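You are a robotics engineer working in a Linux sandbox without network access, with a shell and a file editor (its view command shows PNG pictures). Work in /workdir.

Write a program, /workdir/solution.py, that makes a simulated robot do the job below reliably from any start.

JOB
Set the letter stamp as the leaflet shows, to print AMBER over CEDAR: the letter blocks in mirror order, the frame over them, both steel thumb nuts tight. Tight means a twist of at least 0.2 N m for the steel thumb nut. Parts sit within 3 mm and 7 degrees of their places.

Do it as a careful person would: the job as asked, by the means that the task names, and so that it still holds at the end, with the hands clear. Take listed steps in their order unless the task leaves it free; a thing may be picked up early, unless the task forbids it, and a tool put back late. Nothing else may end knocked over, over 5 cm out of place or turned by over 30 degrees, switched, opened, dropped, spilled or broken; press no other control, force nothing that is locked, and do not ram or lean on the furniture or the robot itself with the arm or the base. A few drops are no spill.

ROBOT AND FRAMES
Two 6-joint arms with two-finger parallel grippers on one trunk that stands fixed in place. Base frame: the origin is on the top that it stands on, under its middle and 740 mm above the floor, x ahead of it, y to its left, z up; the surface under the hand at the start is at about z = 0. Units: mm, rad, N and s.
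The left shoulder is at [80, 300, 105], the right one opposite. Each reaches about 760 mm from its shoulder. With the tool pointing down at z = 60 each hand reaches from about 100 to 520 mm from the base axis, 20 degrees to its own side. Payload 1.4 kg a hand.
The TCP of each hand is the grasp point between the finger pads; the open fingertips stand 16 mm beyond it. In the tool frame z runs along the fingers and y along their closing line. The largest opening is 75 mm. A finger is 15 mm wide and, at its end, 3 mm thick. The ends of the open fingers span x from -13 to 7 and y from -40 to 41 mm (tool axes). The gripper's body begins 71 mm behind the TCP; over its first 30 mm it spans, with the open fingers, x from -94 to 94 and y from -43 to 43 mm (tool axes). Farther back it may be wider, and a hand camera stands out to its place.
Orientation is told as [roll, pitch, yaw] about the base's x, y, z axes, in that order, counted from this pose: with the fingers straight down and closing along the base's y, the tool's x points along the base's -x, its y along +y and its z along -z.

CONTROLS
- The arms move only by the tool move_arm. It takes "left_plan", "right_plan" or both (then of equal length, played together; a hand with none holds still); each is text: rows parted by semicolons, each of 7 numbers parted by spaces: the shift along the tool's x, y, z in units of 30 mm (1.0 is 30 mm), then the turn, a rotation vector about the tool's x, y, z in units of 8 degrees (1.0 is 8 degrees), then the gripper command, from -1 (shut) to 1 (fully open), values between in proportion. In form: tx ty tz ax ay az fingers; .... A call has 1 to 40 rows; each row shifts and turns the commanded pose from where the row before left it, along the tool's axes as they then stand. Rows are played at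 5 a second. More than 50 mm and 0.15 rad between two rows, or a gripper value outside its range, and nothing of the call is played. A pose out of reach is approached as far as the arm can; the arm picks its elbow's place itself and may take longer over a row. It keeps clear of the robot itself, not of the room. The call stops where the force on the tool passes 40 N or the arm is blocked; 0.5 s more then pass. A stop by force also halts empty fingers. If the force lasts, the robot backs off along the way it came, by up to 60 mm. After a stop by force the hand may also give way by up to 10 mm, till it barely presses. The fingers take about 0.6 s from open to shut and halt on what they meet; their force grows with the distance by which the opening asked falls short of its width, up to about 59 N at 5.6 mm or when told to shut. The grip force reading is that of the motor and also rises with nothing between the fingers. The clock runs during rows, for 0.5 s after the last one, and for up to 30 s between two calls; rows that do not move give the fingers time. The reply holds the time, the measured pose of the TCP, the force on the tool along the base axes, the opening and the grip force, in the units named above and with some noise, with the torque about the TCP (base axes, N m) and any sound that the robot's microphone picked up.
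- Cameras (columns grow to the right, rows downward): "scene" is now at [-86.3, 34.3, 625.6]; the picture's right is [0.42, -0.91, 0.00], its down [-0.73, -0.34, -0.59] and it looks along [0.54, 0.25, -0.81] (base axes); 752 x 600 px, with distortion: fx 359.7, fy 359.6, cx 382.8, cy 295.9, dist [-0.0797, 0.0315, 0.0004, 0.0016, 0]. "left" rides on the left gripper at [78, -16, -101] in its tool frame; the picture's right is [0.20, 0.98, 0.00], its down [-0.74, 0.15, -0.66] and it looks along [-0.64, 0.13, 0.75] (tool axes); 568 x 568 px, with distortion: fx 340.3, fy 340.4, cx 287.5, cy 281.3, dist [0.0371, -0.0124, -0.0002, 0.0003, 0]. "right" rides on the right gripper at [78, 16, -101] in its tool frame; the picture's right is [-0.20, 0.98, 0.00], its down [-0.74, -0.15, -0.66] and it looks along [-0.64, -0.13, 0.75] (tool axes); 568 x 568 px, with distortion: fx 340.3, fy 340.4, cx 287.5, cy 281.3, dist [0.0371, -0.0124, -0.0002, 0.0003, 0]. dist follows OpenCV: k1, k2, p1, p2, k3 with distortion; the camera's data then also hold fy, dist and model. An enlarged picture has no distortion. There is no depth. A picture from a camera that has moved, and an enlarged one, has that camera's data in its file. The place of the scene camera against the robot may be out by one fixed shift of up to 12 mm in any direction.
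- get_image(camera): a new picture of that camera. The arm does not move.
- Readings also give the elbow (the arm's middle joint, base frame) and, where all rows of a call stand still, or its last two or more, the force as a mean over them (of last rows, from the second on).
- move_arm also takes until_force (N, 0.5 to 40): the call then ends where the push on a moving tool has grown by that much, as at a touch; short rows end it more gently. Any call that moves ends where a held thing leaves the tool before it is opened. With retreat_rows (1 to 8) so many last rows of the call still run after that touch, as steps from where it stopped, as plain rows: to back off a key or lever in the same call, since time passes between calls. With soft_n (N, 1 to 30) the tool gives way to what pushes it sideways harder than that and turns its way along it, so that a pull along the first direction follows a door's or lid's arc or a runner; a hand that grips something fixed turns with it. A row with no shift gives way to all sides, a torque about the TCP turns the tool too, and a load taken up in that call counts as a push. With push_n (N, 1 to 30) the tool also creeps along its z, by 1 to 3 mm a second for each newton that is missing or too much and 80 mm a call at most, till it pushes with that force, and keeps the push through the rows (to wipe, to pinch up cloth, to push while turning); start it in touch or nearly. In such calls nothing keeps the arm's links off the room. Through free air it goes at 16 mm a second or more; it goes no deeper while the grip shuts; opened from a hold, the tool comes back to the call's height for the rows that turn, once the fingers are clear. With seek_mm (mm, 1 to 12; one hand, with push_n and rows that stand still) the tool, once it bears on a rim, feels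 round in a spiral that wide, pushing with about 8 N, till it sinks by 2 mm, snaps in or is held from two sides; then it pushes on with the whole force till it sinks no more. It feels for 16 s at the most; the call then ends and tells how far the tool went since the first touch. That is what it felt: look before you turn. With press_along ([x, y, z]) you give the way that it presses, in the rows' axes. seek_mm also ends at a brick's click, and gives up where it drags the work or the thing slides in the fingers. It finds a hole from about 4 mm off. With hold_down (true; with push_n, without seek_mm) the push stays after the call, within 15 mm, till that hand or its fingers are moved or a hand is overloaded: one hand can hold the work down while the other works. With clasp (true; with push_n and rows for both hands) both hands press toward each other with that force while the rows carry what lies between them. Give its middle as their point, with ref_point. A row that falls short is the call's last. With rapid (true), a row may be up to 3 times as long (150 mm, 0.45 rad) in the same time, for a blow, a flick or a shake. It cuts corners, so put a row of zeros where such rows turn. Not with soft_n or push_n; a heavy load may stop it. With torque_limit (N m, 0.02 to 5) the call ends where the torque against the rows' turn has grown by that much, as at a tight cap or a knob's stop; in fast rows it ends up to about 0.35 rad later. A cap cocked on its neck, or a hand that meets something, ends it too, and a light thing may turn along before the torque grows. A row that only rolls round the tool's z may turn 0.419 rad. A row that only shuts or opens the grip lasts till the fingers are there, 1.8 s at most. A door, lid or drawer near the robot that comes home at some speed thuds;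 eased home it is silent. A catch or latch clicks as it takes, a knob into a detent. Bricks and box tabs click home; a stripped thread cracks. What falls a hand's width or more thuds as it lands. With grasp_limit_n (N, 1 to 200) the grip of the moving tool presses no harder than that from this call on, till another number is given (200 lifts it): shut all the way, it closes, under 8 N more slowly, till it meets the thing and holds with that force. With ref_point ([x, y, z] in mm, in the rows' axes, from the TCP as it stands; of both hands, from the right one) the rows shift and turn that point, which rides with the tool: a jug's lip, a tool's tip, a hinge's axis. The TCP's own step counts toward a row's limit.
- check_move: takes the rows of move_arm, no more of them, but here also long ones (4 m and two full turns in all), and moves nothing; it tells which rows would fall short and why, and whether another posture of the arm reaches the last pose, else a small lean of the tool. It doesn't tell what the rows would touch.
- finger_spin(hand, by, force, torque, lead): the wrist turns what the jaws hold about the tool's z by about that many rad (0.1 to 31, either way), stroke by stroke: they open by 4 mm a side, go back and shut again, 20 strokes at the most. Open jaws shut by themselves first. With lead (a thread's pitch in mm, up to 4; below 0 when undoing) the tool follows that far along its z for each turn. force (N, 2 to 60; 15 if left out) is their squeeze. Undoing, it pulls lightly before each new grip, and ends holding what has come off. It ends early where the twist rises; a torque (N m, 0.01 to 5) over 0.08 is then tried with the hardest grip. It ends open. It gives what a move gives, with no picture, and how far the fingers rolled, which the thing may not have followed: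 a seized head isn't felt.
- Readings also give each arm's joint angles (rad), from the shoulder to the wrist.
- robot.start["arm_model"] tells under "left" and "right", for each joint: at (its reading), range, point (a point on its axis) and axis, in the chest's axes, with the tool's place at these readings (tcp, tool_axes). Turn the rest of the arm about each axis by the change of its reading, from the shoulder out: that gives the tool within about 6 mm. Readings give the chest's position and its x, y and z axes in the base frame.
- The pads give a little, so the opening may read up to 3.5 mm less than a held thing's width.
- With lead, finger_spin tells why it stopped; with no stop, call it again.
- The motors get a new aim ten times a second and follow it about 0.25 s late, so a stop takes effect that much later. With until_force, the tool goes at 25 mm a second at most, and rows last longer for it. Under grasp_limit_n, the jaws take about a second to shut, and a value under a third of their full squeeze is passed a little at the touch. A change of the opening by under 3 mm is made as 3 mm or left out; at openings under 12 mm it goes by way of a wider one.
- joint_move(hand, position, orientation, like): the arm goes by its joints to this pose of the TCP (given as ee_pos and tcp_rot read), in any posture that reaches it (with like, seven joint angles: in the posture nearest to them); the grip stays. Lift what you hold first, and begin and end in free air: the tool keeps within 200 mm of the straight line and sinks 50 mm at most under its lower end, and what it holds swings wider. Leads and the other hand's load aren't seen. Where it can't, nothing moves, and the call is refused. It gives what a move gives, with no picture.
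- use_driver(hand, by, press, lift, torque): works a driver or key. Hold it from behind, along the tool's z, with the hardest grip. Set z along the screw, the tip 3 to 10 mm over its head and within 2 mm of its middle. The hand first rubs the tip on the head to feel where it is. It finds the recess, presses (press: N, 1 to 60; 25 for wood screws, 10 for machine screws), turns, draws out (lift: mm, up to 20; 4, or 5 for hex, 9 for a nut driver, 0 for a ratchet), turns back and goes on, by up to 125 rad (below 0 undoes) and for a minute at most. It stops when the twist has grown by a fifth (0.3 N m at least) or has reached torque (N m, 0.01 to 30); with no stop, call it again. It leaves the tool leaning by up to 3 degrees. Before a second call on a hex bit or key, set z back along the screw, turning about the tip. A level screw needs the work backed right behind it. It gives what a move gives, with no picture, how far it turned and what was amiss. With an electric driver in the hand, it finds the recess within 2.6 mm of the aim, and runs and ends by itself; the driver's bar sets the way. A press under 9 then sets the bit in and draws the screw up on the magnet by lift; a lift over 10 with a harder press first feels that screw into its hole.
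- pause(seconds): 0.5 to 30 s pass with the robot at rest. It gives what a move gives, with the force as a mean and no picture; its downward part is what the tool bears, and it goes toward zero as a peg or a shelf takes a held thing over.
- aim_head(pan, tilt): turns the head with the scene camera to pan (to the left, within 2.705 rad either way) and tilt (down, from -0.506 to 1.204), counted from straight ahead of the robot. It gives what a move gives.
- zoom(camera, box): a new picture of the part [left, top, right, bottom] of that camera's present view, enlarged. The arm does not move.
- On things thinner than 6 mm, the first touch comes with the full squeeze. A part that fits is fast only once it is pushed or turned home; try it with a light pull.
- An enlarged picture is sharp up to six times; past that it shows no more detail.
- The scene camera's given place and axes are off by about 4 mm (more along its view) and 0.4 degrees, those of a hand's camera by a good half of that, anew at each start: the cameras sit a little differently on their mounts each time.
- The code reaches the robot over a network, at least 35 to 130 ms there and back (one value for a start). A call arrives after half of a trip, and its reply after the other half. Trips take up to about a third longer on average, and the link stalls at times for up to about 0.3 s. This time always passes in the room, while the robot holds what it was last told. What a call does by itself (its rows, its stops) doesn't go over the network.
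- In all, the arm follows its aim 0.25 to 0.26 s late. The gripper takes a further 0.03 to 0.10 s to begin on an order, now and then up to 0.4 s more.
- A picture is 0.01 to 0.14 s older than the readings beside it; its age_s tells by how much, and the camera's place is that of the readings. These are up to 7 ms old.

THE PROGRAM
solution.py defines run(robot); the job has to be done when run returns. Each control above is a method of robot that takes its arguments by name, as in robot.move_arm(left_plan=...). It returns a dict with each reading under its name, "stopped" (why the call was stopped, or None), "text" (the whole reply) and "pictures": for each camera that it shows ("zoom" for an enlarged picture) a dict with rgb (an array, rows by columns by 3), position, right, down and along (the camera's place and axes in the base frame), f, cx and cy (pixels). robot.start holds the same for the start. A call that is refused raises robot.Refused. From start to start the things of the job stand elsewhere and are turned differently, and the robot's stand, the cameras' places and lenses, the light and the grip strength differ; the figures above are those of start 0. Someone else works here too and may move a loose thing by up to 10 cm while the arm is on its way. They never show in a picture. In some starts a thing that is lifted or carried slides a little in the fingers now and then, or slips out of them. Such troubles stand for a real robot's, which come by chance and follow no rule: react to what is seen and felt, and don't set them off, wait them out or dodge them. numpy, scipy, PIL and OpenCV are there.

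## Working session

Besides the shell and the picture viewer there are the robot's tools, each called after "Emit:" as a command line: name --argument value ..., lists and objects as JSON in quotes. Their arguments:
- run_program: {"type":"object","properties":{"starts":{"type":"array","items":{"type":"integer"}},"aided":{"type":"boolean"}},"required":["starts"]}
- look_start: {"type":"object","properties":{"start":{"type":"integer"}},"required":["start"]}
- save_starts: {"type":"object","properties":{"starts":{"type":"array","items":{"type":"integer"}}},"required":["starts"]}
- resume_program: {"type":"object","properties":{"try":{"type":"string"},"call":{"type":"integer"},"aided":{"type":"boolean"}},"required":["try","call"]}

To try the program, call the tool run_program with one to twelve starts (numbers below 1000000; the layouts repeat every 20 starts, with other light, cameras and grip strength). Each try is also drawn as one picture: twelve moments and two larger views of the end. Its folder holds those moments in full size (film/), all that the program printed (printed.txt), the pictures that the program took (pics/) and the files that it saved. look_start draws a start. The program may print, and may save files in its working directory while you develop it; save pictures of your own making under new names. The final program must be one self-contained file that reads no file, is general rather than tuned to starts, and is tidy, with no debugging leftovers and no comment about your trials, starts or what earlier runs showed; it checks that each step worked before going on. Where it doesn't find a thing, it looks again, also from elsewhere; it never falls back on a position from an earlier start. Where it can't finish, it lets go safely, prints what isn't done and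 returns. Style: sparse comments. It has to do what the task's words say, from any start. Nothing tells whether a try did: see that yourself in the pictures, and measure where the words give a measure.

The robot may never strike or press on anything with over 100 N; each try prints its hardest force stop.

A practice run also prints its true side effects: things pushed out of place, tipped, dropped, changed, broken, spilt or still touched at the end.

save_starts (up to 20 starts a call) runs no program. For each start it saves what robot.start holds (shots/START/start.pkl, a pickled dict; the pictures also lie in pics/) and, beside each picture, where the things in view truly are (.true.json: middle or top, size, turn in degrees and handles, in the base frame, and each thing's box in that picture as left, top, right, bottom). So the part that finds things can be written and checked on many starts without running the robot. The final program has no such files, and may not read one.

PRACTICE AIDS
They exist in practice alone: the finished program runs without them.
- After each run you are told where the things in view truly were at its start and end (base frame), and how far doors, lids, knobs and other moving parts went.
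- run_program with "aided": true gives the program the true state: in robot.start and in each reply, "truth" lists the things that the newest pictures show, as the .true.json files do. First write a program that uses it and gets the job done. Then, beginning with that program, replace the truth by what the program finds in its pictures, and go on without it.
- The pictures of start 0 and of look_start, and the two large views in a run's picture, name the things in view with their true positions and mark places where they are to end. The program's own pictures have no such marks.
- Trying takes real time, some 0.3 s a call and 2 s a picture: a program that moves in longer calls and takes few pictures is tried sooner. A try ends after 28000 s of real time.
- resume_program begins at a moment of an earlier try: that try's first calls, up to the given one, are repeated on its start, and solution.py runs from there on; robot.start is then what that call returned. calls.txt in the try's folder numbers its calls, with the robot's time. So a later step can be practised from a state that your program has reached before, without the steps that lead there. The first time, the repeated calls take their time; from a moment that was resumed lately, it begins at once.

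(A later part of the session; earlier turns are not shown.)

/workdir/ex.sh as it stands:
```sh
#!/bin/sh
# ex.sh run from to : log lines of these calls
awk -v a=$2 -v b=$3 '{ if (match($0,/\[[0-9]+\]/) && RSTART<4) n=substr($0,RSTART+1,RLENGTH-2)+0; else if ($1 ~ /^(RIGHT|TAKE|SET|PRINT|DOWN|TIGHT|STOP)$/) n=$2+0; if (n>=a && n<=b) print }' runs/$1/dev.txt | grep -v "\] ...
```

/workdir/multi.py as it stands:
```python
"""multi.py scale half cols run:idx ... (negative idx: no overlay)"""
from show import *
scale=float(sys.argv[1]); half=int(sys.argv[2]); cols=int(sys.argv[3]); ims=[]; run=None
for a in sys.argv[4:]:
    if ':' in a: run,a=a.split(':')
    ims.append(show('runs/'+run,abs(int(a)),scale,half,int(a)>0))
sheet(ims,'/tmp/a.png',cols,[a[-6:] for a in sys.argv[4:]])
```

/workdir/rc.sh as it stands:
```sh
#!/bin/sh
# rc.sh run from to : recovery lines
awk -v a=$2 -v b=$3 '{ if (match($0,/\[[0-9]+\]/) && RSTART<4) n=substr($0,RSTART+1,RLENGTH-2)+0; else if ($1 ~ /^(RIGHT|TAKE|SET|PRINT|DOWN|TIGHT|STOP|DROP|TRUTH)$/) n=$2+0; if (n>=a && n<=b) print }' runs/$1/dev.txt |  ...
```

View /tmp/a.png

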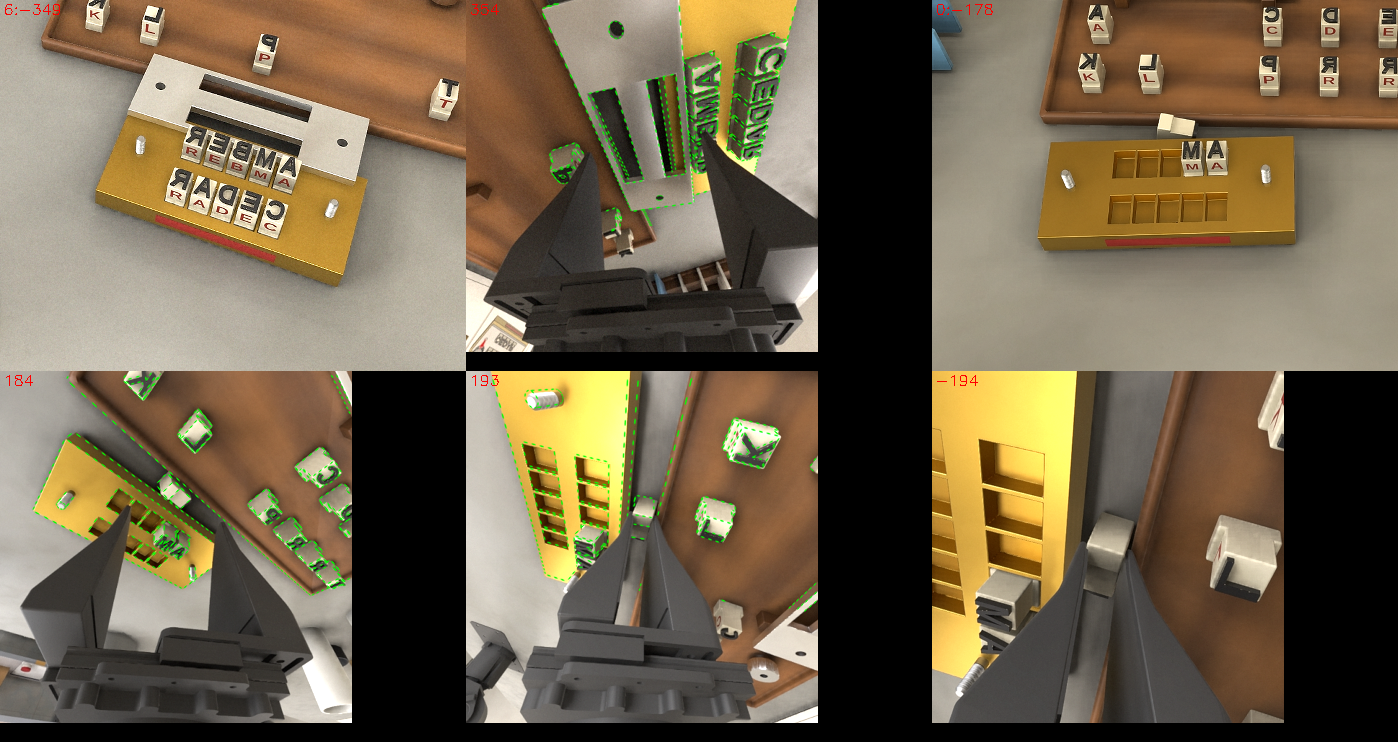

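```bash
cd /workdir && ./rc.sh 041_start28 300 1300 "survey" | grep -v "^SET\|touch" | tail -32 | cut -c1-120 | grep -v survey; grep "survey" runs/041_start28/dev.txt | tail -8 | sed 's/\.[0-9]//g; s/[A-Z]([0-9]*,[0-9]*,12,9[0-9]) /./g' | cut -c1-200; echo; ./rc.sh 041_start25 380 1100 | grep -v "^SET\|touch" | head -30 | cut -c1-120
```

```text
TAKE 929 FL left lean 95
PRINT 931 the tray is not where it was
TRUTH 968 [('frame', [297, 180, 27], 19, 13)]
 [982] tumbled FL 1.02 (([176, 189, 34]), 0)
 [987] tumbled FL 1.27 (([174, 234, 33]), 0)
PRINT 991 no letter R can be brought to the holder
 [1012] tumbled FL 1.13 (([282.4 , 496, 6]), 90)
TRUTH 1013 [('frame', [297, 180, 27], 19, 13)]
RIGHT 1013 FL left cost 40.9 w 20 phi 95 pick [ 0.09 -0. -1 ] put [-0.24 -0. -0] at [340. 90. 15] tilt 109
 [1017] tumbled FL 0 None
PRINT 1017 the FL is not where it was
 [1031] tumbled FL 1.02 (([344, 178, 14]), 99)
 [1038] tumbled FL 1.05 (([282, 497.4 , 6]), 90)
TRUTH 1054 [('frame', [297, 180, 27], 19, 13)]
PRINT 1077 no letter R can be brought to the holder
 [1091] tumbled FL 1.01 (([345, 182, 17]), 180)
TRUTH 1114 [('frame', [297, 180, 27], 19, 13)]
PRINT 1137 no letter R can be brought to the holder
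 [1149] tumbled FL 1.02 (([346, 180, 16 ]), 180)
 [1158] tumbled FL 1.13 (([282, 497.1 , 6]), 90)
TRUTH 1174 [('frame', [297, 180, 27], 19, 13)]
PRINT 1197 no letter R can be brought to the holder
 [1220] tumbled FL 1.0 (([ 79, 431, 6]), 90)
TRUTH 1234 [('frame', [297, 180, 27], 19, 13)]
PRINT 1257 no letter R can be brought to the holder
PRINT 1261 Not done: the letter R is not in its place; the frame is not in its place; the nut is not in its place; the n
  survey .........frame(294,185,20,19) K(307,273,6,-93) P(302,144,6,-89) L(305,231,6,-93) T(293,21,6,-93) nut(399,84,6,-0) nut(396,26,6,0) fallen letter(345,180,16,17) holder(196,205,0,92) tray(356,14
  survey .........frame(277,180,21,19) L(304,231,6,-93) P(301,145,6,-88) K(306,273,6,-93) T(292,22,6,-93) nut(394,27,6,0) nut(398,84,6,-0) fallen letter(346,179,15,109) holder(195,206,0,92) tray(354,1
  survey .........frame(278,180,21,19) L(304,231,6,-93) K(307,274,6,-93) P(301,145,6,-89) T(292,22,6,-93) nut(398,85,6,-0) nut(395,27,6,0) L(201,222,12,87) holder(195,206,0,92) tray(355,145,0,-93)
  survey .........frame(282,181,18,19) K(308,273,6,-93) L(306,231,6,-93) P(303,145,6,-89) T(294,22,6,-93) nut(396,27,6,0) nut(400,84,6,-0) fallen letter(282,496,6,16) holder(197,206,0,92) tray(356,145
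  survey .........frame(279,180,21,19) L(305,231,6,-93) K(307,274,6,-93) P(302,145,6,-88) T(293,22,6,-93) nut(396,27,6,0) nut(399,85,6,-0) holder(196,206,0,92) tray(356,145,0,-93)
  survey .........frame(278,180,21,19) L(305,232,6,-93) P(302,145,6,-88) K(307,274,6,-93) T(293,22,6,-93) nut(395,27,6,0) nut(399,85,6,-0) L(197,220,21,88) holder(196,206,0,92) tray(355,145,0,-93)
  survey .........frame(297,186,17,19) K(308,273,6,-93) L(306,230,6,-93) P(303,144,6,-89) T(294,21,6,-93) nut(396,26,6,0) nut(400,84,6,-0) holder(197,205,0,92) tray(356,144,0,-93)
  survey .........frame(278,180,21,19) L(304,231,6,-93) K(307,273,6,-93) P(301,145,6,-89) T(293,22,6,-93) nut(395,27,6,0) nut(398,84,6,-0) holder(195,206,0,93) tray(355,145,0,-93)

DROP 508 C [307.8 31.04 50]
PRINT 508 the right hand stopped: forced drop
TRUTH 520 []
TRUTH 561 []
DROP 577 frame [366.77 41.52 54 ]
PRINT 577 the left hand stopped: forced drop
TRUTH 589 []
PRINT 633 the right hand does not get to its place
TRUTH 644 [('frame', [251, -345, 152], 170, 13)]
 STOP 681 stopped in row 12 (left hand): the force on the tool passed its limit at 41 N 
PRINT 681 the left hand stopped: stopped in row 12 (left hand): the force on the tool passed its limit at 41 N 
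TRUTH 692 [('frame', [256, 353, 157], 20, 3)]
DROP 771 nut [249.16 -39.51 63]
PRINT 771 the right hand stopped: forced drop
 [783] tumbled fallen nut 1.37 (([267, -98. , 5]), 180)
TRUTH 784 [('b nut', [271, -91, 8], -132, 180)]
RIGHT 784 fallen nut
 [788] tumbled fallen nut 1.14 (([267, -98, 5]), 180)
RIGHT 788 fallen nut
PRINT 788 no hand gets at the fallen nut
 [800] tumbled fallen nut 1.35 (([267, -97, 5]), 180)
TRUTH 801 [('b nut', [271, -91, 8], -132, 180)]
RIGHT 801 fallen nut
 [806] tumbled fallen nut 1.26 (([268.1 , -97, 5]), 180)
RIGHT 806 fallen nut
PRINT 806 no hand gets at the fallen nut
 [818] tumbled fallen nut 1.34 (([267, -98.4 , 5]), 180)
TRUTH 819 [('b nut', [271, -91, 8], -132, 180)]
RIGHT 819 fallen nut
 [823] tumbled fallen nut 1.26 (([268. , -97, 5]), 180)
```

```bash
cd /workdir && ./rc.sh 041_start28 560 935 | grep -v "^SET\|touch" | head -14 | cut -c1-120;  grep "\] seat [5-9] " runs/041_start28/dev.txt | tail -5 | cut -c1-110; ./ex.sh 041_start25 600 634 105 | grep -v "sight\|find" | tail -14;  ./ex.sh 041_start25 660 682 105 | grep -v "sight\|find"| tail -9; grep -n "\[12[0-9][0-9]\] sight head holder" runs/041_start28/dev.txt | cut -c1-30 | tail -1
```

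```text
 [712] tumbled FL 1.56 (([341, 75, 12]), 90)
TRUTH 713 [('ter e', [352, 73, 13], -3, 90)]
RIGHT 713 FL left cost 31.4 w 15 phi -70 pick [ 0.34 -0. -0] put [ 0.24 0. -0] at [340. 180. 13] tilt 84
 [718] tumbled FL 1.45 (([341, 74, 13]), 90)
RIGHT 718 FL left cost 28.6 w 15 phi -70 pick [ 0.35 0. -0] put [ 0.24 0. -0] at [340. 180. 13] tilt 84
TAKE 718 FL left lean 70
 [749] tumbled FL 1.58 (([335, 184.5 , 12]), 90)
 [749] tumbled FL 1.57 (([335. , 184, 12]), 90)
TRUTH 750 [('ter e', [346, 182, 13], -76, 90)]
RIGHT 750 FL left cost 16.4 w 15 phi -60 pick [ 0.5 0. -0] put [-0.69 0. -0] at [340. 180. 20] tilt 16
 [755] tumbled FL 1.54 (([335, 184, 13]), 90)
RIGHT 755 FL left cost 13.6 w 15 phi -60 pick [ 0.5 -0. -0] put [-0.69 0. -0] at [340. 180. 20] tilt 16
TAKE 755 FL left lean 60
TRUTH 787 []
  [1146] seat 9 C True [-0.01  0.23  0.62  0.18 -0.23 -0.08] 1.0 109 0.91
  [1206] seat 6 A True [-0.04  0.06 -0.02  0.09  0.05 -0.95] 0.75 75 0.73
  [1206] seat 7 D True [ 0.06 -0.11 -0.06  0.18  0.07 -0.27] 0.99 80 0.9
  [1206] seat 8 E True [ 0.05 -0.12 -0.06  0.2   0.04  0.1 ] 1.0 83 0.91
  [1206] seat 9 C True [ 0.04  0.22  0.68  0.12 -0.26 -0.24] 1.0 99 0.91
 [612] in_hand frame [-0.04 -0.07 0.04 -0.65 1.91 0.16] 0.98 290
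 [614] in_hand frame [-0.03 -0.14 -0. -0.72 2.64 0.16] 0.97 291
 [614] settled [-1.49 0.05 0.33 -0.2 0.47 -0.13]
 try 615 [-1.1, -3.2, 25.7]
 [616] in_hand frame [-0.02 -0.14 -0.01 -0.77 2.66 0.17] 0.98 291
 [618] in_hand frame [-0.03 -0.14 -0.01 -0.8 2.67 0.18] 0.98 291
 [620] in_hand frame [0.01 -0.15 -0.11 -0.78 3.71 0.18] 0.98 289
 [622] in_hand frame [0.03 -0.11 -0.14 -0.76 3.78 0.18] 0.97 289
 [624] in_hand frame [0.03 -0.12 -0.16 -0.76 3.79 0.17] 0.98 290
 [626] in_hand frame [0.03 -0.12 -0.15 -0.77 3.81 0.17] 0.98 290
 [628] in_hand frame [0.03 -0.12 -0.16 -0.76 3.89 0.17] 0.98 290
 [630] in_hand frame [0.03 -0.12 -0.14 -0.75 3.88 0.16] 0.97 290
 [632] in_hand frame [0.03 -0.11 -0.17 -0.74 3.89 0.16] 0.98 290
PRINT 633 Looking again: the right hand does not get to its place
 [670] in_hand frame [0.08 0.02 3.83 0.03 -0.48 0.02] 0.91 295
 [672] in_hand frame [0.12 0.02 3.79 -0.02 -0.44 0. ] 0.93 295
 [674] in_hand frame [0.11 0.04 3.84 -0.05 -0.46 0.01] 0.92 295
 [676] in_hand frame [-0. 0.05 3.91 -0.09 -0.52 0.05] 0.92 297
 [678] in_hand frame [0.23 0.06 3.65 -0.1 2.36 0.02] 0.96 298
 [680] in_hand frame [0.33 0.07 3.45 -0.09 4.69 0.02] 0.96 295
 [680] settled [0.58 -0.41 -7.29 0.42 -1.58 0.04]
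 STOP 681 stopped in row 12 (left hand): the force on the tool passed its limit at 41 N 
PRINT 681 Looking again: the left hand stopped: stopped in row 12 (left hand): the force on the tool pass
1178:  [1206] sight head holde
```

```bash
cd /workdir && ./rc.sh 041_start28 787 935 "TAKE" | grep -v "^SET\|touch" | head -12 | cut -c1-110; rm /tmp/a.png; ./py multi.py 0.62 0 3 041_start28:1206 041_start25:614 -632 680 -783 788 2>&1 | tail -1
```

```text
TRUTH 787 []
TAKE 789 E left lean 7
TRUTH 821 []
TAKE 823 frame left lean 8
DROP 833 frame [266.74 194.48 61 ]
PRINT 833 the left hand stopped: forced drop
TRUTH 870 [('frame', [297, 180, 27], 19, 13)]
 STOP 892 None clock: 2468.5 | left_ee_pos: [152, 254, 134] | left_tcp_rot: [-0, -0, 0] | left_wrist_force: [0
PRINT 892 the left hand stopped: out of reach
 [904] tumbled FL 1.02 (([345, 180, 16]), 180)
TRUTH 905 [('frame', [297, 180, 27], 19, 13)]
RIGHT 905 FL
```

View /tmp/a.png

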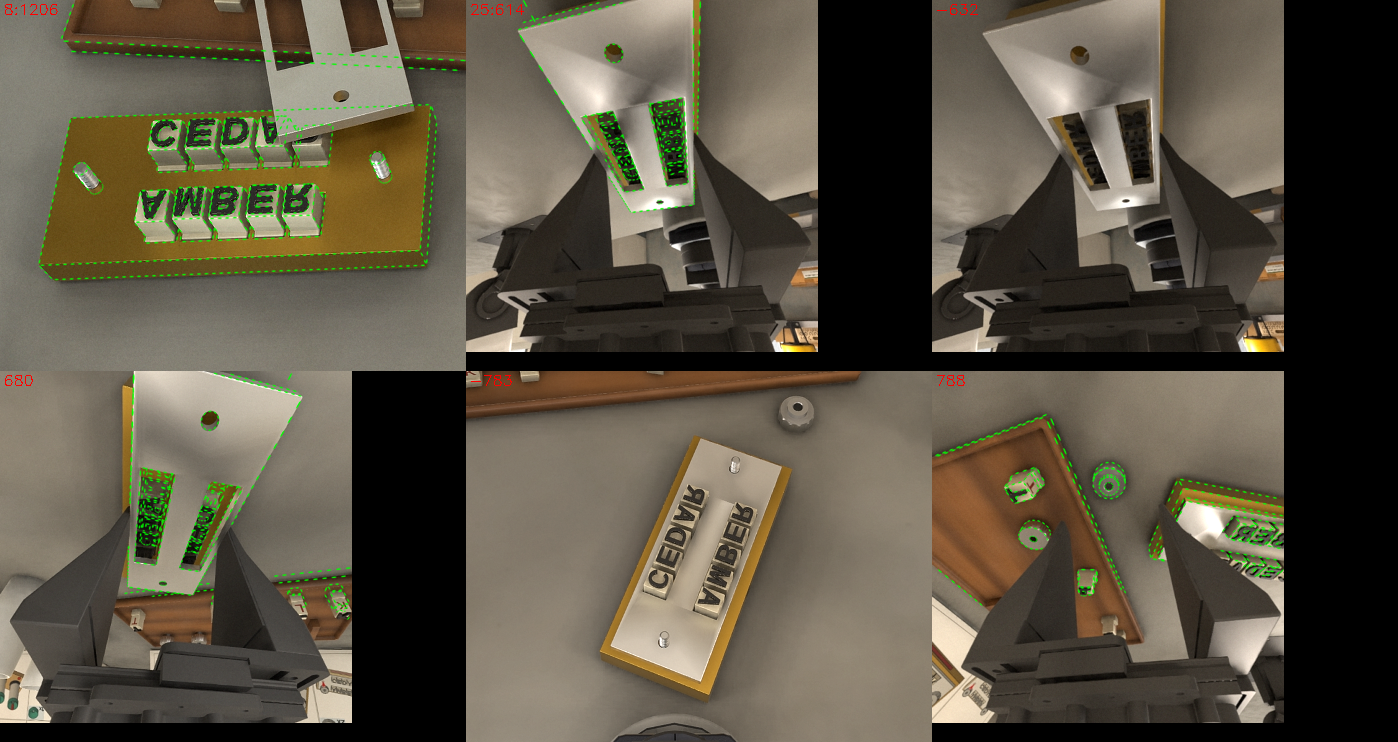

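```bash
cd /workdir && ls && wc -l src/*.py && cat build.sh
```

```text
base0.py
bench.py
build.sh
dev.py
dev.txt
devlog.py
dimfit.py
ed.py
ex.sh
exp_arm.py
lg.sh
mont.py
multi.py
pics
py
rc.sh
replay.py
runs
shots
show.py
sm.sh
solution.py
src
src_old
src_v2
src_v3
src_v4
src_v5
src_v6
src_v7
src_v8
start0
summ.py
t1.py
t2.py
t3.py
t4.py
t5.py
t6.py
t7.py
t8.py
t9.py
u1.py
u10.py
u11.py
u12.py
u13.py
u14.py
u15.py
u2.py
u3.py
u4.py
u5.py
u6.py
u7.py
u8.py
u9.py
v1.py
v2.py
v3.py
w1.py
w10.py
w11.py
w12.py
w13.py
w14.py
w15.py
w16.py
w17.py
w18.py
w19.py
w2.py
w3.py
w4.py
w5.py
w6.py
w7.py
w8.py
w9.py
x1.py
x2.py
x3.py
x4.py
x5.py
x6.py
x7.py
x8.py
x9.py
x_done.py
y1.py
y2.py
y3.py
   142 src/a_geom.py
   352 src/b_vision.py
   259 src/c_parts.py
   269 src/d_hand.py
   578 src/e_world.py
   174 src/f_plan.py
   448 src/g_job.py
  2222 total
#!/bin/sh
cd /workdir; cat src/*.py > solution.py
if [ "$1" != final ]; then cat devlog.py "$@" >> solution.py; fi
python -c "import ast;ast.parse(open('solution.py').read())"
```

```bash
cd /workdir && cat src/g_job.py
```

```text
# ---------------------------------------------------------------- the job

class Job:
    def __init__(self, robot):
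        self.robot, self.world = robot, World(robot)
        self.planner = Planner(self.world)
        self.troubles = (Trouble, robot.Refused, ArithmeticError, LookupError, ValueError, cv2.error)
        self.holder, self.tray = self.world.holder, self.world.tray
        self.hand, self.goal, self.tight = None, None, set()

    # getting about and looking

    def park(self, hand):
        outward = math.copysign(1, hand.chain.point[0, 1])
        hand.check(hand.run(hand.way(hand.reachable(hand.unpolar(outward * rad(15), 200, 165, 0, -.1, 0)), 165)))

    def use(self, hand):
        if self.hand not in (None, hand):
            self.park(self.hand)
        fresh, self.hand = self.hand is not hand, hand
        return fresh

    def look(self, mark, lens='wide', without=None):
        """Takes a picture and places it by a landmark; away from the landmarks it does without."""
        world, view = self.world, self.hand.picture(lens)
        if not world.sight(self.hand, view, mark, without):
            if mark.outside(self.hand.T[:3, 3]) < 12:
                raise Trouble('the %s is not where it was' % mark.name)
            world.sight(self.hand, view, self.tray if mark is self.holder else self.holder)
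        return view

    def look_around(self, mark, enough):
        """Looks at a landmark from several sides with the hands' cameras, till enough() is known."""
        world, options = self.world, []
        for hand, side, along in itertools.product(world.hands, (-1, 1), (0, -.6, .6)):
            T = mark.T @ hand_down(along * mark.half[0], side * (mark.half[1] + 9), 95, side * (along - math.pi / 2))
            options.append((self.planner.strain(hand, T, 0) + abs(along), len(options), hand, T))
        for cost, _, hand, T in sorted(options)[:6]:
            if enough() or cost == math.inf:
                break
            self.use(hand)
            hand.check(hand.run(hand.way(hand.command(T), 150), rest=2))
            view = self.look(mark)
            if not world.oriented:
                world.orient(view)
            if world.missing():
                middle = view.on_level((view.w / 2, view.h / 3), 20)[0]
                world.gather(view, middle, 80)
                world.gather_fallen([(view, middle)])

    # carrying

    def call(self, hand, T, mark):
        """Puts a hand to work near T. One that is new here first looks from higher up, and then this gives True."""
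        fresh = self.use(hand) or not hand.knows(T)
        if fresh:
            high = hand.reachable(shifted(hand.command(T), (100 - T[2, 3]) * UP))
            hand.check(hand.run(hand.way(high, 165) + hand.wind_up(high, high, 0), rest=2))
            self.look(mark)
        return fresh

    def arrive(self, hand, T, mark, opening):
        self.goal = T
        self.call(hand, T, mark)
        hand.opening = opening
        hand.come_to(hand.command(T), 7, CLEAR + 22)

    def settle(self, goal, rise, tolerance):
        """Corrects the hand's pose till it is at goal(), which takes a fresh look each time."""
        hand = self.hand
        for attempt in range(7):
            miss = gap(goal(), hand.T)
            error = max(norm(miss[:2]), deg(abs(miss[5])), deg(norm(miss[3:5])) - 1.5 + tolerance)
            if error < tolerance + (0, 0, .15, .3, .6, .9, 2.5)[attempt]:
                return miss
            if norm(miss[3:]) > .6:
                break
            hand.come_to(nudged(hand.aim, miss * (.65 if attempt and norm(miss[:2]) < 1.5 else 1)), rise)
        raise Trouble('the %s hand does not get to its place' % hand.side)

    def take(self, hand, part, grip):
        mark, closing = part.base, (part.T @ grip.T)[:3, 1]
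        back, rise = (UP - closing * closing[2]) / math.sqrt(1 - closing[2] ** 2), 19.
        self.arrive(hand, shifted(part.T @ grip.T, rise * back), mark, grip.opening)

        def goal():
            self.world.find(part, self.look(mark, without=part))
            return shifted(part.T @ grip.T, rise * back)

        self.world.awkward.append(part.T[:3, 3])
        miss = self.settle(goal, 6, 1.5)
        height = hand.T[2, 3] + miss[2] - rise * back[2]
        hand.slide(back * (miss[2] / back[2] - rise), rest=1)
        if hand.T[2, 3] > height + 8:
            raise Trouble('something is in the way to the %s' % part.label)
        if not hand.grip(grip.width) and hand.width > grip.width and part.name in LETTERS:
            hand.set_opening(grip.opening, 4)
            hand.slide(2.5 * UP, rest=1)
            hand.grip(grip.width)
        if not (hand.holds(grip.width) or part.name == 'fallen letter' and 11 < hand.width < 22):
            raise Trouble('the %s was not gripped' % part.label)
        view = self.look(mark, without=part)
        part.home = mark, part.local
        part.put(part.T, hand)
        part.square()
        part.gripped = part.local
        self.world.in_hand(part, view if part.name == 'frame' else hand.picture('close'), standing=True)
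        part.gripped = part.local
        self.world.awkward = [p for p in self.world.awkward if norm((p - part.T[:3, 3])[:2]) > 15]

    def lift_over(self, part, T):
        """Carries the held part to the pose T, clear of what stands on the way."""
        hand, self.goal = self.hand, T @ inv(part.local)
        extra = 0 if hand.knows(self.goal) else 12
        hand.slide(10 * UP, 4)
        hand.come_to(hand.reachable(hand.command(shifted(self.goal, extra * UP))), 6,
                     CLEAR + 4 + extra + norm(part.local[:3, 3]))

    def set_down(self, part, mark, stop):
        """Stands the held part at a stop, which is given in the axes of a landmark."""
        hand = self.hand

        def goal(height):
            return shifted(mark.T @ stop, height * UP) @ inv(part.local)

        if part.name in FALLEN:
            return self.lay_down(part, goal(9))
        hand.come_to(hand.command(goal(10)), 3, 0 if norm(gap(goal(0), hand.T)[:2]) < 15 else CLEAR + 30)
        view = self.look(mark)
        self.world.in_hand(part, view if part.name == 'frame' else hand.picture('close'))
        hand.come_to(nudged(hand.aim, gap(goal(3), hand.T)), 2)
        self.look(mark)
        hand.slide((0, 0, gap(goal(-.5), hand.T)[2]), 2, rest=1)
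        part.put(flat(*part.T[:2, 3], stop[2, 3], yaw_of(part.T)), mark)
        hand.set_opening(min(75, hand.width + 10), 4)
        hand.slide(22 * UP)

    def lay_down(self, part, above):
        """Lowers the held part from a pose till the wrist feels it touch, and lets it drop onto a face."""
        hand, forces, self.goal = self.hand, [], above
        hand.slide(10 * UP, 4)
        hand.come_to(hand.command(above), 6, TALL + 20)
        while len(forces) < 3 or (forces[-1] < np.median(forces[:3]) + 4.5 and len(forces) < 13):
            hand.slide(-1.5 * UP, rest=2)
            forces.append(hand.reply[hand.side + '_wrist_force'][2])
        hand.slide(1.5 * UP)
        self.world.parts.remove(part)
        hand.set_opening(hand.width + 14, 4)
        hand.slide(40 * UP, 5)

    def stand_up(self, part):
        """Looks at a fallen part from a second side, then puts it in a free place, upright or nearer to that."""
        middle, options = part.T[:3, 3], []
        for hand, yaw, lean in itertools.product(self.world.hands, range(0, 360, 15), (0, -14, 14)):
            T = pose(middle) @ Grip(0, 45, yaw, lean).T
            parallax = norm(np.cross(*((e - middle) / norm(e - middle) for e in (part.eye, apply(T, (78, 0, -101))))))
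            options.append((self.planner.strain(hand, T, 10) + 10 * max(0., .65 - parallax) + abs(lean) / 14, hand, T))
        cost, hand, T = min(options, key=lambda option: option[0])
        if cost < math.inf:
            self.arrive(hand, T, part.base, 60)
            view = self.look(part.base, without=part)
            found = self.world.tumbled(part.name, view, part.T[:3, 3], 18, part)
            if not found:
                self.world.awkward.append(middle)
                raise Trouble('the %s is not where it was' % part.label)
            part.put(found[0][1])
        leg = self.planner.righting(part, self.hand)
        if not leg.hand:
            raise Trouble('no hand gets at the %s' % part.label)
        mark = self.world.nearest(leg.goal[:3, 3])
        stop = inv(mark.T) @ leg.goal
        self.take(leg.hand, part, leg.grip)
        self.set_down(part, mark, stop)

    def fetch(self, name, target, places, grips, any_grips):
        """Takes a part in a grip that suits one of some places on a landmark; gives that part and place."""
        for _ in range(9):
            goals = [target.T @ place for place in places]
            legs = [(self.planner.route(p, goals, grips, any_grips, self.hand), p) for p in self.world.loose(name)]
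            leg, part = min(legs, key=lambda c: c[0].cost, default=(Leg(), None))
            if not leg.hand:
                break
            mark, goal = part.base, inv(target.T if leg.last else part.base.T) @ leg.goal
            if self.call(leg.hand, part.T @ leg.grip.T, mark):
                continue
            self.take(leg.hand, part, leg.grip)
            if leg.last:
                return part, goal
            self.set_down(part, mark, goal)
        raise Trouble('no %s can be brought to the %s' % (label(name), target.name))

    # assembling

    def insert(self, part, entry, sink, tolerance, play):
        """Lowers the held part from the pose entry, where it first meets the holder, till it is seen to be in.
        Gives False if it doesn't go in or has slid by more than play in the fingers."""
        hand, lens = self.hand, 'wide' if part.name == 'frame' else 'close'
        rise, aside = 20 if part.name in LETTERS else 12, np.zeros(3)

        def goal(height):
            view = hand.picture(lens)
            if not self.world.sight(hand, view, self.holder):
                raise Trouble('the holder is not where it was')
            self.world.in_hand(part, view)
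            return shifted(self.holder.T @ entry, aside + height * UP) @ inv(part.local)

        self.lift_over(part, shifted(self.holder.T @ entry, 23 * UP))
        self.look(self.holder)
        hand.come_to(nudged(hand.aim, gap(goal(4), hand.T)), rise, 0)
        for offset in (0, 0, .9, -.9, 1.7, -1.7):
            aside = offset * hand.T[:3, 0] * (1, 1, 0)
            miss = self.settle(lambda: goal(3), rise, tolerance)
            if miss[2] < -8:
                raise Trouble('something is in the way of the %s' % part.label)
            if part.slid() > play:
                break
            hover = hand.aim
            hand.slide((0, 0, miss[2] - 3 - sink), 1.5, rest=1)
            after = gap(goal(0), hand.T)
            if 1.5 < after[2] < sink - 1.5:
                hand.slide(-2.5 * UP, 1.5, rest=1)
                after = gap(goal(0), hand.T)
            if after[2] > sink - 1.8:
                return True
            hand.come_to(nudged(hover, after * (1, 1, 0, 0, 0, 0) + miss * (0, 0, 1, 1, 1, 1)), rise, 0)
        return False

    def mount(self, name, entries, grips, any_grips, sink, tolerance, play):
        """Brings a part to one of the entries of its seat and sets it in by about sink mm."""
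        for _ in range(3):
            part, entry = self.fetch(name, self.holder, entries, grips, any_grips)
            if self.insert(part, entry, sink, tolerance, play):
                return part
            self.set_down(part, *part.home)
        raise Trouble('the %s does not go into its place' % label(name))

    def leave(self, part, seat, opening):
        """Lets go of a part over its seat and checks that it sits there."""
        self.hand.set_opening(opening, 4)
        part.base, part.local, part.seat = self.holder, SEATS[seat][1], seat
        self.hand.slide(24 * UP, 5, rest=2)
        self.world.check_seat(seat, self.look(self.holder, 'wide' if part.name == 'frame' else 'close', part))
        if not self.world.seated(seat):
            raise Trouble('the %s does not sit in its place' % part.label)

    def set_row(self, row):
        """Fills five pockets from one end, so that the fingers have a neighbour on one side only."""
        def cost(side):
            name, pocket = SEATS[row[2]]
            goals, grips = [self.holder.T @ pocket], letter_grips((0, 180), (side,))
            return min([self.planner.route(part, goals, grips, letter_grips(), self.hand).cost
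                        for part in self.world.loose(name)], default=0)

        seated = self.world.seated
        side = -1 if seated(row[0]) else 1 if seated(row[-1]) else min((-1, 1), key=cost)
        for seat in row[::-side]:
            if not seated(seat):
                name, pocket = SEATS[seat]
                grips = letter_grips((0, 180), [s for s in (-1, 1) if seat + s in row and seated(seat + s)])
                part = self.mount(name, [shifted(pocket, POCKET_DEPTH * UP)], grips, letter_grips(), 6, .6, 3.5)
                self.leave(part, seat, 21)

    def set_frame(self, seat):
        T = self.world.loose('frame')[0].T
        floor = RIM if self.holder.outside(T[:3, 3]) < 5 else TRAY_FLOOR if self.tray.outside(T[:3, 3]) < 30 else 0
        grips = frame_grips(T[2, 3] - floor)
        part = self.mount('frame', [flat(0, 0, STUD_TOP, yaw) for yaw in (0, math.pi)], grips, grips, 8, .7, 30)
        tips = apply(self.hand.T, box_corners((-5.7, -30, TIP), (7.3, 30, TIP)))[:, 2].min()
        self.hand.slide((0, 0, RIM + 1.5 - min(tips, part.T[2, 3])), 1.5, rest=1)
        self.leave(part, seat, 70)
        self.press_frame(self.world.seated(seat))

    def press_frame(self, frame):
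        """Pushes the frame home, should it hang on the way, with the shut fingers between the rows."""
        leg = self.planner.leg(frame, frame.T, [frame.T], frame_grips(.8), self.hand)
        if leg.hand:
            def goal():
                self.look(self.holder, without=frame)
                return self.holder.T @ above

            above = flat(0, 0, RIM + FRAME_TOP + 18, 0) @ leg.grip.T
            self.arrive(leg.hand, self.holder.T @ above, self.holder, 0)
            miss = self.settle(goal, 6, 2)
            leg.hand.slide((0, 0, miss[2] - 21), 2, rest=1)
            self.leave(frame, frame.seat, 0)

    def set_nut(self, seat):
        entries = [flat(SEATS[seat][1][0, 3], 0, STUD_TOP, yaw) for yaw in np.radians(np.arange(0, 360, 30))]
        self.leave(self.mount('nut', entries, NUT_GRIPS, NUT_GRIPS, NUT_LEAD, .7, 6), seat, 34)

    def tighten(self, nut):
        """Runs a nut down stroke by stroke, then turns it slowly till the wrist feels it tight."""
        hand, first, last = self.planner.stroke(nut.T, self.hand)
        grip, first = Grip(25.4, NUT_BOSS + 1.5, 0, 0, 0), first - .2

        def at(yaw, rise=0.):
            return shifted(flat(*nut.T[:3, 3], yaw), rise * UP) @ grip.T

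        def arc(start, end, step=.14):
            yaws = np.linspace(start, end, math.ceil(abs(end - start) / step) + 2)[1:]
            return [nudged(hand.command(at(yaw)), lag) for yaw in yaws]

        def look(rise=0.):
            view = self.look(self.holder, 'close', nut)
            fit = best_fit('nut', view, [nut.T], doubt((.1, .1, 1, .005, .005, 1e-4)), self.world.around(nut))
            if fit.support < .5:
                raise Trouble('the nut is not on its stud')
            nut.local = shifted(nut.local, gap(fit.T, nut.T)[2] * UP)
            return at(first, rise)

        def regrip():
            hand.set_opening(34)
            yaw = first + wrap(hand_yaw(hand.T) - first + 2) - 2
            hand.check(hand.run(arc(yaw, first + .2) + arc(first + .2, first), rest=1))
            for _ in range(3):
                miss = gap(look(), hand.T)
                if norm(miss[:2]) < 2.2 and abs(miss[2]) < 2:
                    break
                lag[:3] += miss[:3] * .7
                hand.check(hand.run(hand.line(nudged(hand.command(at(first)), lag), 2), rest=1))
            if not hand.grip(grip.width):
                raise Trouble('the nut was not gripped')

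        self.arrive(hand, at(first, 18), self.holder, 34)
        miss = self.settle(lambda: look(18), 6, 1.5)
        hand.slide((0, 0, miss[2] - 18))
        free, turned, lag = [.05], 0., np.clip(gap(hand.aim, hand.command(at(first))), -8, 8) * (1, 1, 1, 1, 1, 0)
        while turned < 75:
            regrip()
            stopped = hand.run(arc(first, last), rest=1, torque_limit=.25)
            twist = hand.reply[hand.side + '_torque'][2]
            turned += first - last
            if not stopped and twist < np.median(free) + .15:
                free.append(twist)
            elif nut.T[2, 3] < NUT_SEAT + 2.5:
                regrip()
                twists = [0.]
                for M in arc(first, first - .7, .05):
                    hand.check(hand.run([M], rest=2))
                    twists.append(hand.reply[hand.side + '_torque'][2] - np.median(free))
                    if min(twists[-2:]) > .36:
                        break
                if np.minimum(twists[1:], twists[:-1]).max() > .26:
                    hand.set_opening(34, 4)
                    hand.slide(24 * UP, 5)
                    return self.tight.add(nut.seat)
        raise Trouble('the nut does not get tight')

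    # the whole

    def back_off(self):
        """Takes the working hand out of the way, with what it still holds."""
        hand, part = self.hand, self.world.held()
        if hand:
            hand.run([], rest=2)
            if part and hand.width < 7:
                self.world.parts.remove(part)
                self.world.upset = True
            if not self.world.held():
                hand.set_opening(min(75, hand.width + 7), 4)
            hand.slide(max(0., 80 - hand.T[2, 3]) * UP, 5)
            self.park(hand)
            self.hand = hand if self.world.held() else None

    def take_stock(self, attempt):
        """Gets the hands clear and empty, and finds where everything is."""
        world = self.world
        self.back_off()
        for hand in world.hands:
            if not hand.lenses:
                self.park(hand)
                hand.find_fingers()
        world.survey(*((0, 1), (.3, .95), (-.3, .95))[attempt % 3])
        if world.held():
            self.set_down(world.held(), *world.held().home)
        self.look_around(self.holder, lambda: world.oriented)
        for mark in (self.tray, self.holder):
            self.look_around(mark, lambda: world.fallen() or not world.missing())
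        if not world.oriented:
            raise Trouble("the holder's red strip is not in sight")
        self.tight = {seat for seat in self.tight if world.seated(seat)}

    def undone(self):
        return ['the %s is not in its place' % label(name) if not self.world.seated(seat) else 'a nut is not tight'
                for seat, (name, _) in enumerate(SEATS)
                if not self.world.seated(seat) or (name == 'nut' and seat not in self.tight)
                ] + ['the spare letter %s is not in its place' % name for name in self.world.strays()]

    def next_stage(self):
        """Does the letters, or else the frame and the nuts; what is done is checked before more is put over it."""
        seated = self.world.seated
        if self.world.fallen():
            return self.stand_up(min(self.world.fallen(), key=lambda part: self.planner.righting(part, self.hand).cost))
        if not all(seated(seat) for seat in range(10)):
            if seated(10):
                raise Trouble('a letter is not seen under the frame')
            for row in (range(5), range(5, 10)):
                self.set_row(row)
            return
        if not seated(10):
            if not self.world.loose('frame'):
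                raise Trouble('the frame is not in sight')
            self.set_frame(10)
        elif seated(10).T[2, 3] > RIM + 2 and not (seated(11) or seated(12)):
            self.press_frame(seated(10))
        for seat in (11, 12):
            if not seated(seat):
                self.set_nut(seat)
            if seat not in self.tight:
                self.tighten(seated(seat))
        for name in self.world.strays():
            part, stop = self.fetch(name, self.tray, [self.world.spares[name]], letter_grips(), letter_grips())
            self.set_down(part, self.tray, stop)

    def let_go(self):
        """Lowers what is still held till it touches, and opens the hand."""
        hand, part = self.hand, self.world.held()
        if part:
            mark, stop = part.home
            T = mark.T @ stop @ inv(part.local)
            hand.come_to(hand.command(shifted(T, 25 * UP)), 3, CLEAR + 30)
            hand.run(hand.line(hand.command(T), 2), until_force=8)
            self.world.parts.remove(part)
        self.back_off()

    def run(self):
        stuck, left = 0, math.inf
        while stuck <= (12 if self.world.upset else 6):
            try:
                self.take_stock(stuck)
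                if not self.undone():
                    return print('Done: the stamp is set and both nuts are tight.')
                self.next_stage()
            except self.troubles as trouble:
                print('Looking again:', trouble)
                self.planner.setbacks += [self.goal] if self.hand and self.goal is not None else []
            stuck, left = (0 if len(self.undone()) < left else stuck + 1), min(left, len(self.undone()))
        try:
            self.let_go()
        except self.troubles as trouble:
            print('While letting go:', trouble)
        print('Not done:', '; '.join(self.undone()) or 'the last check')


def run(robot):
    Job(robot).run()
```

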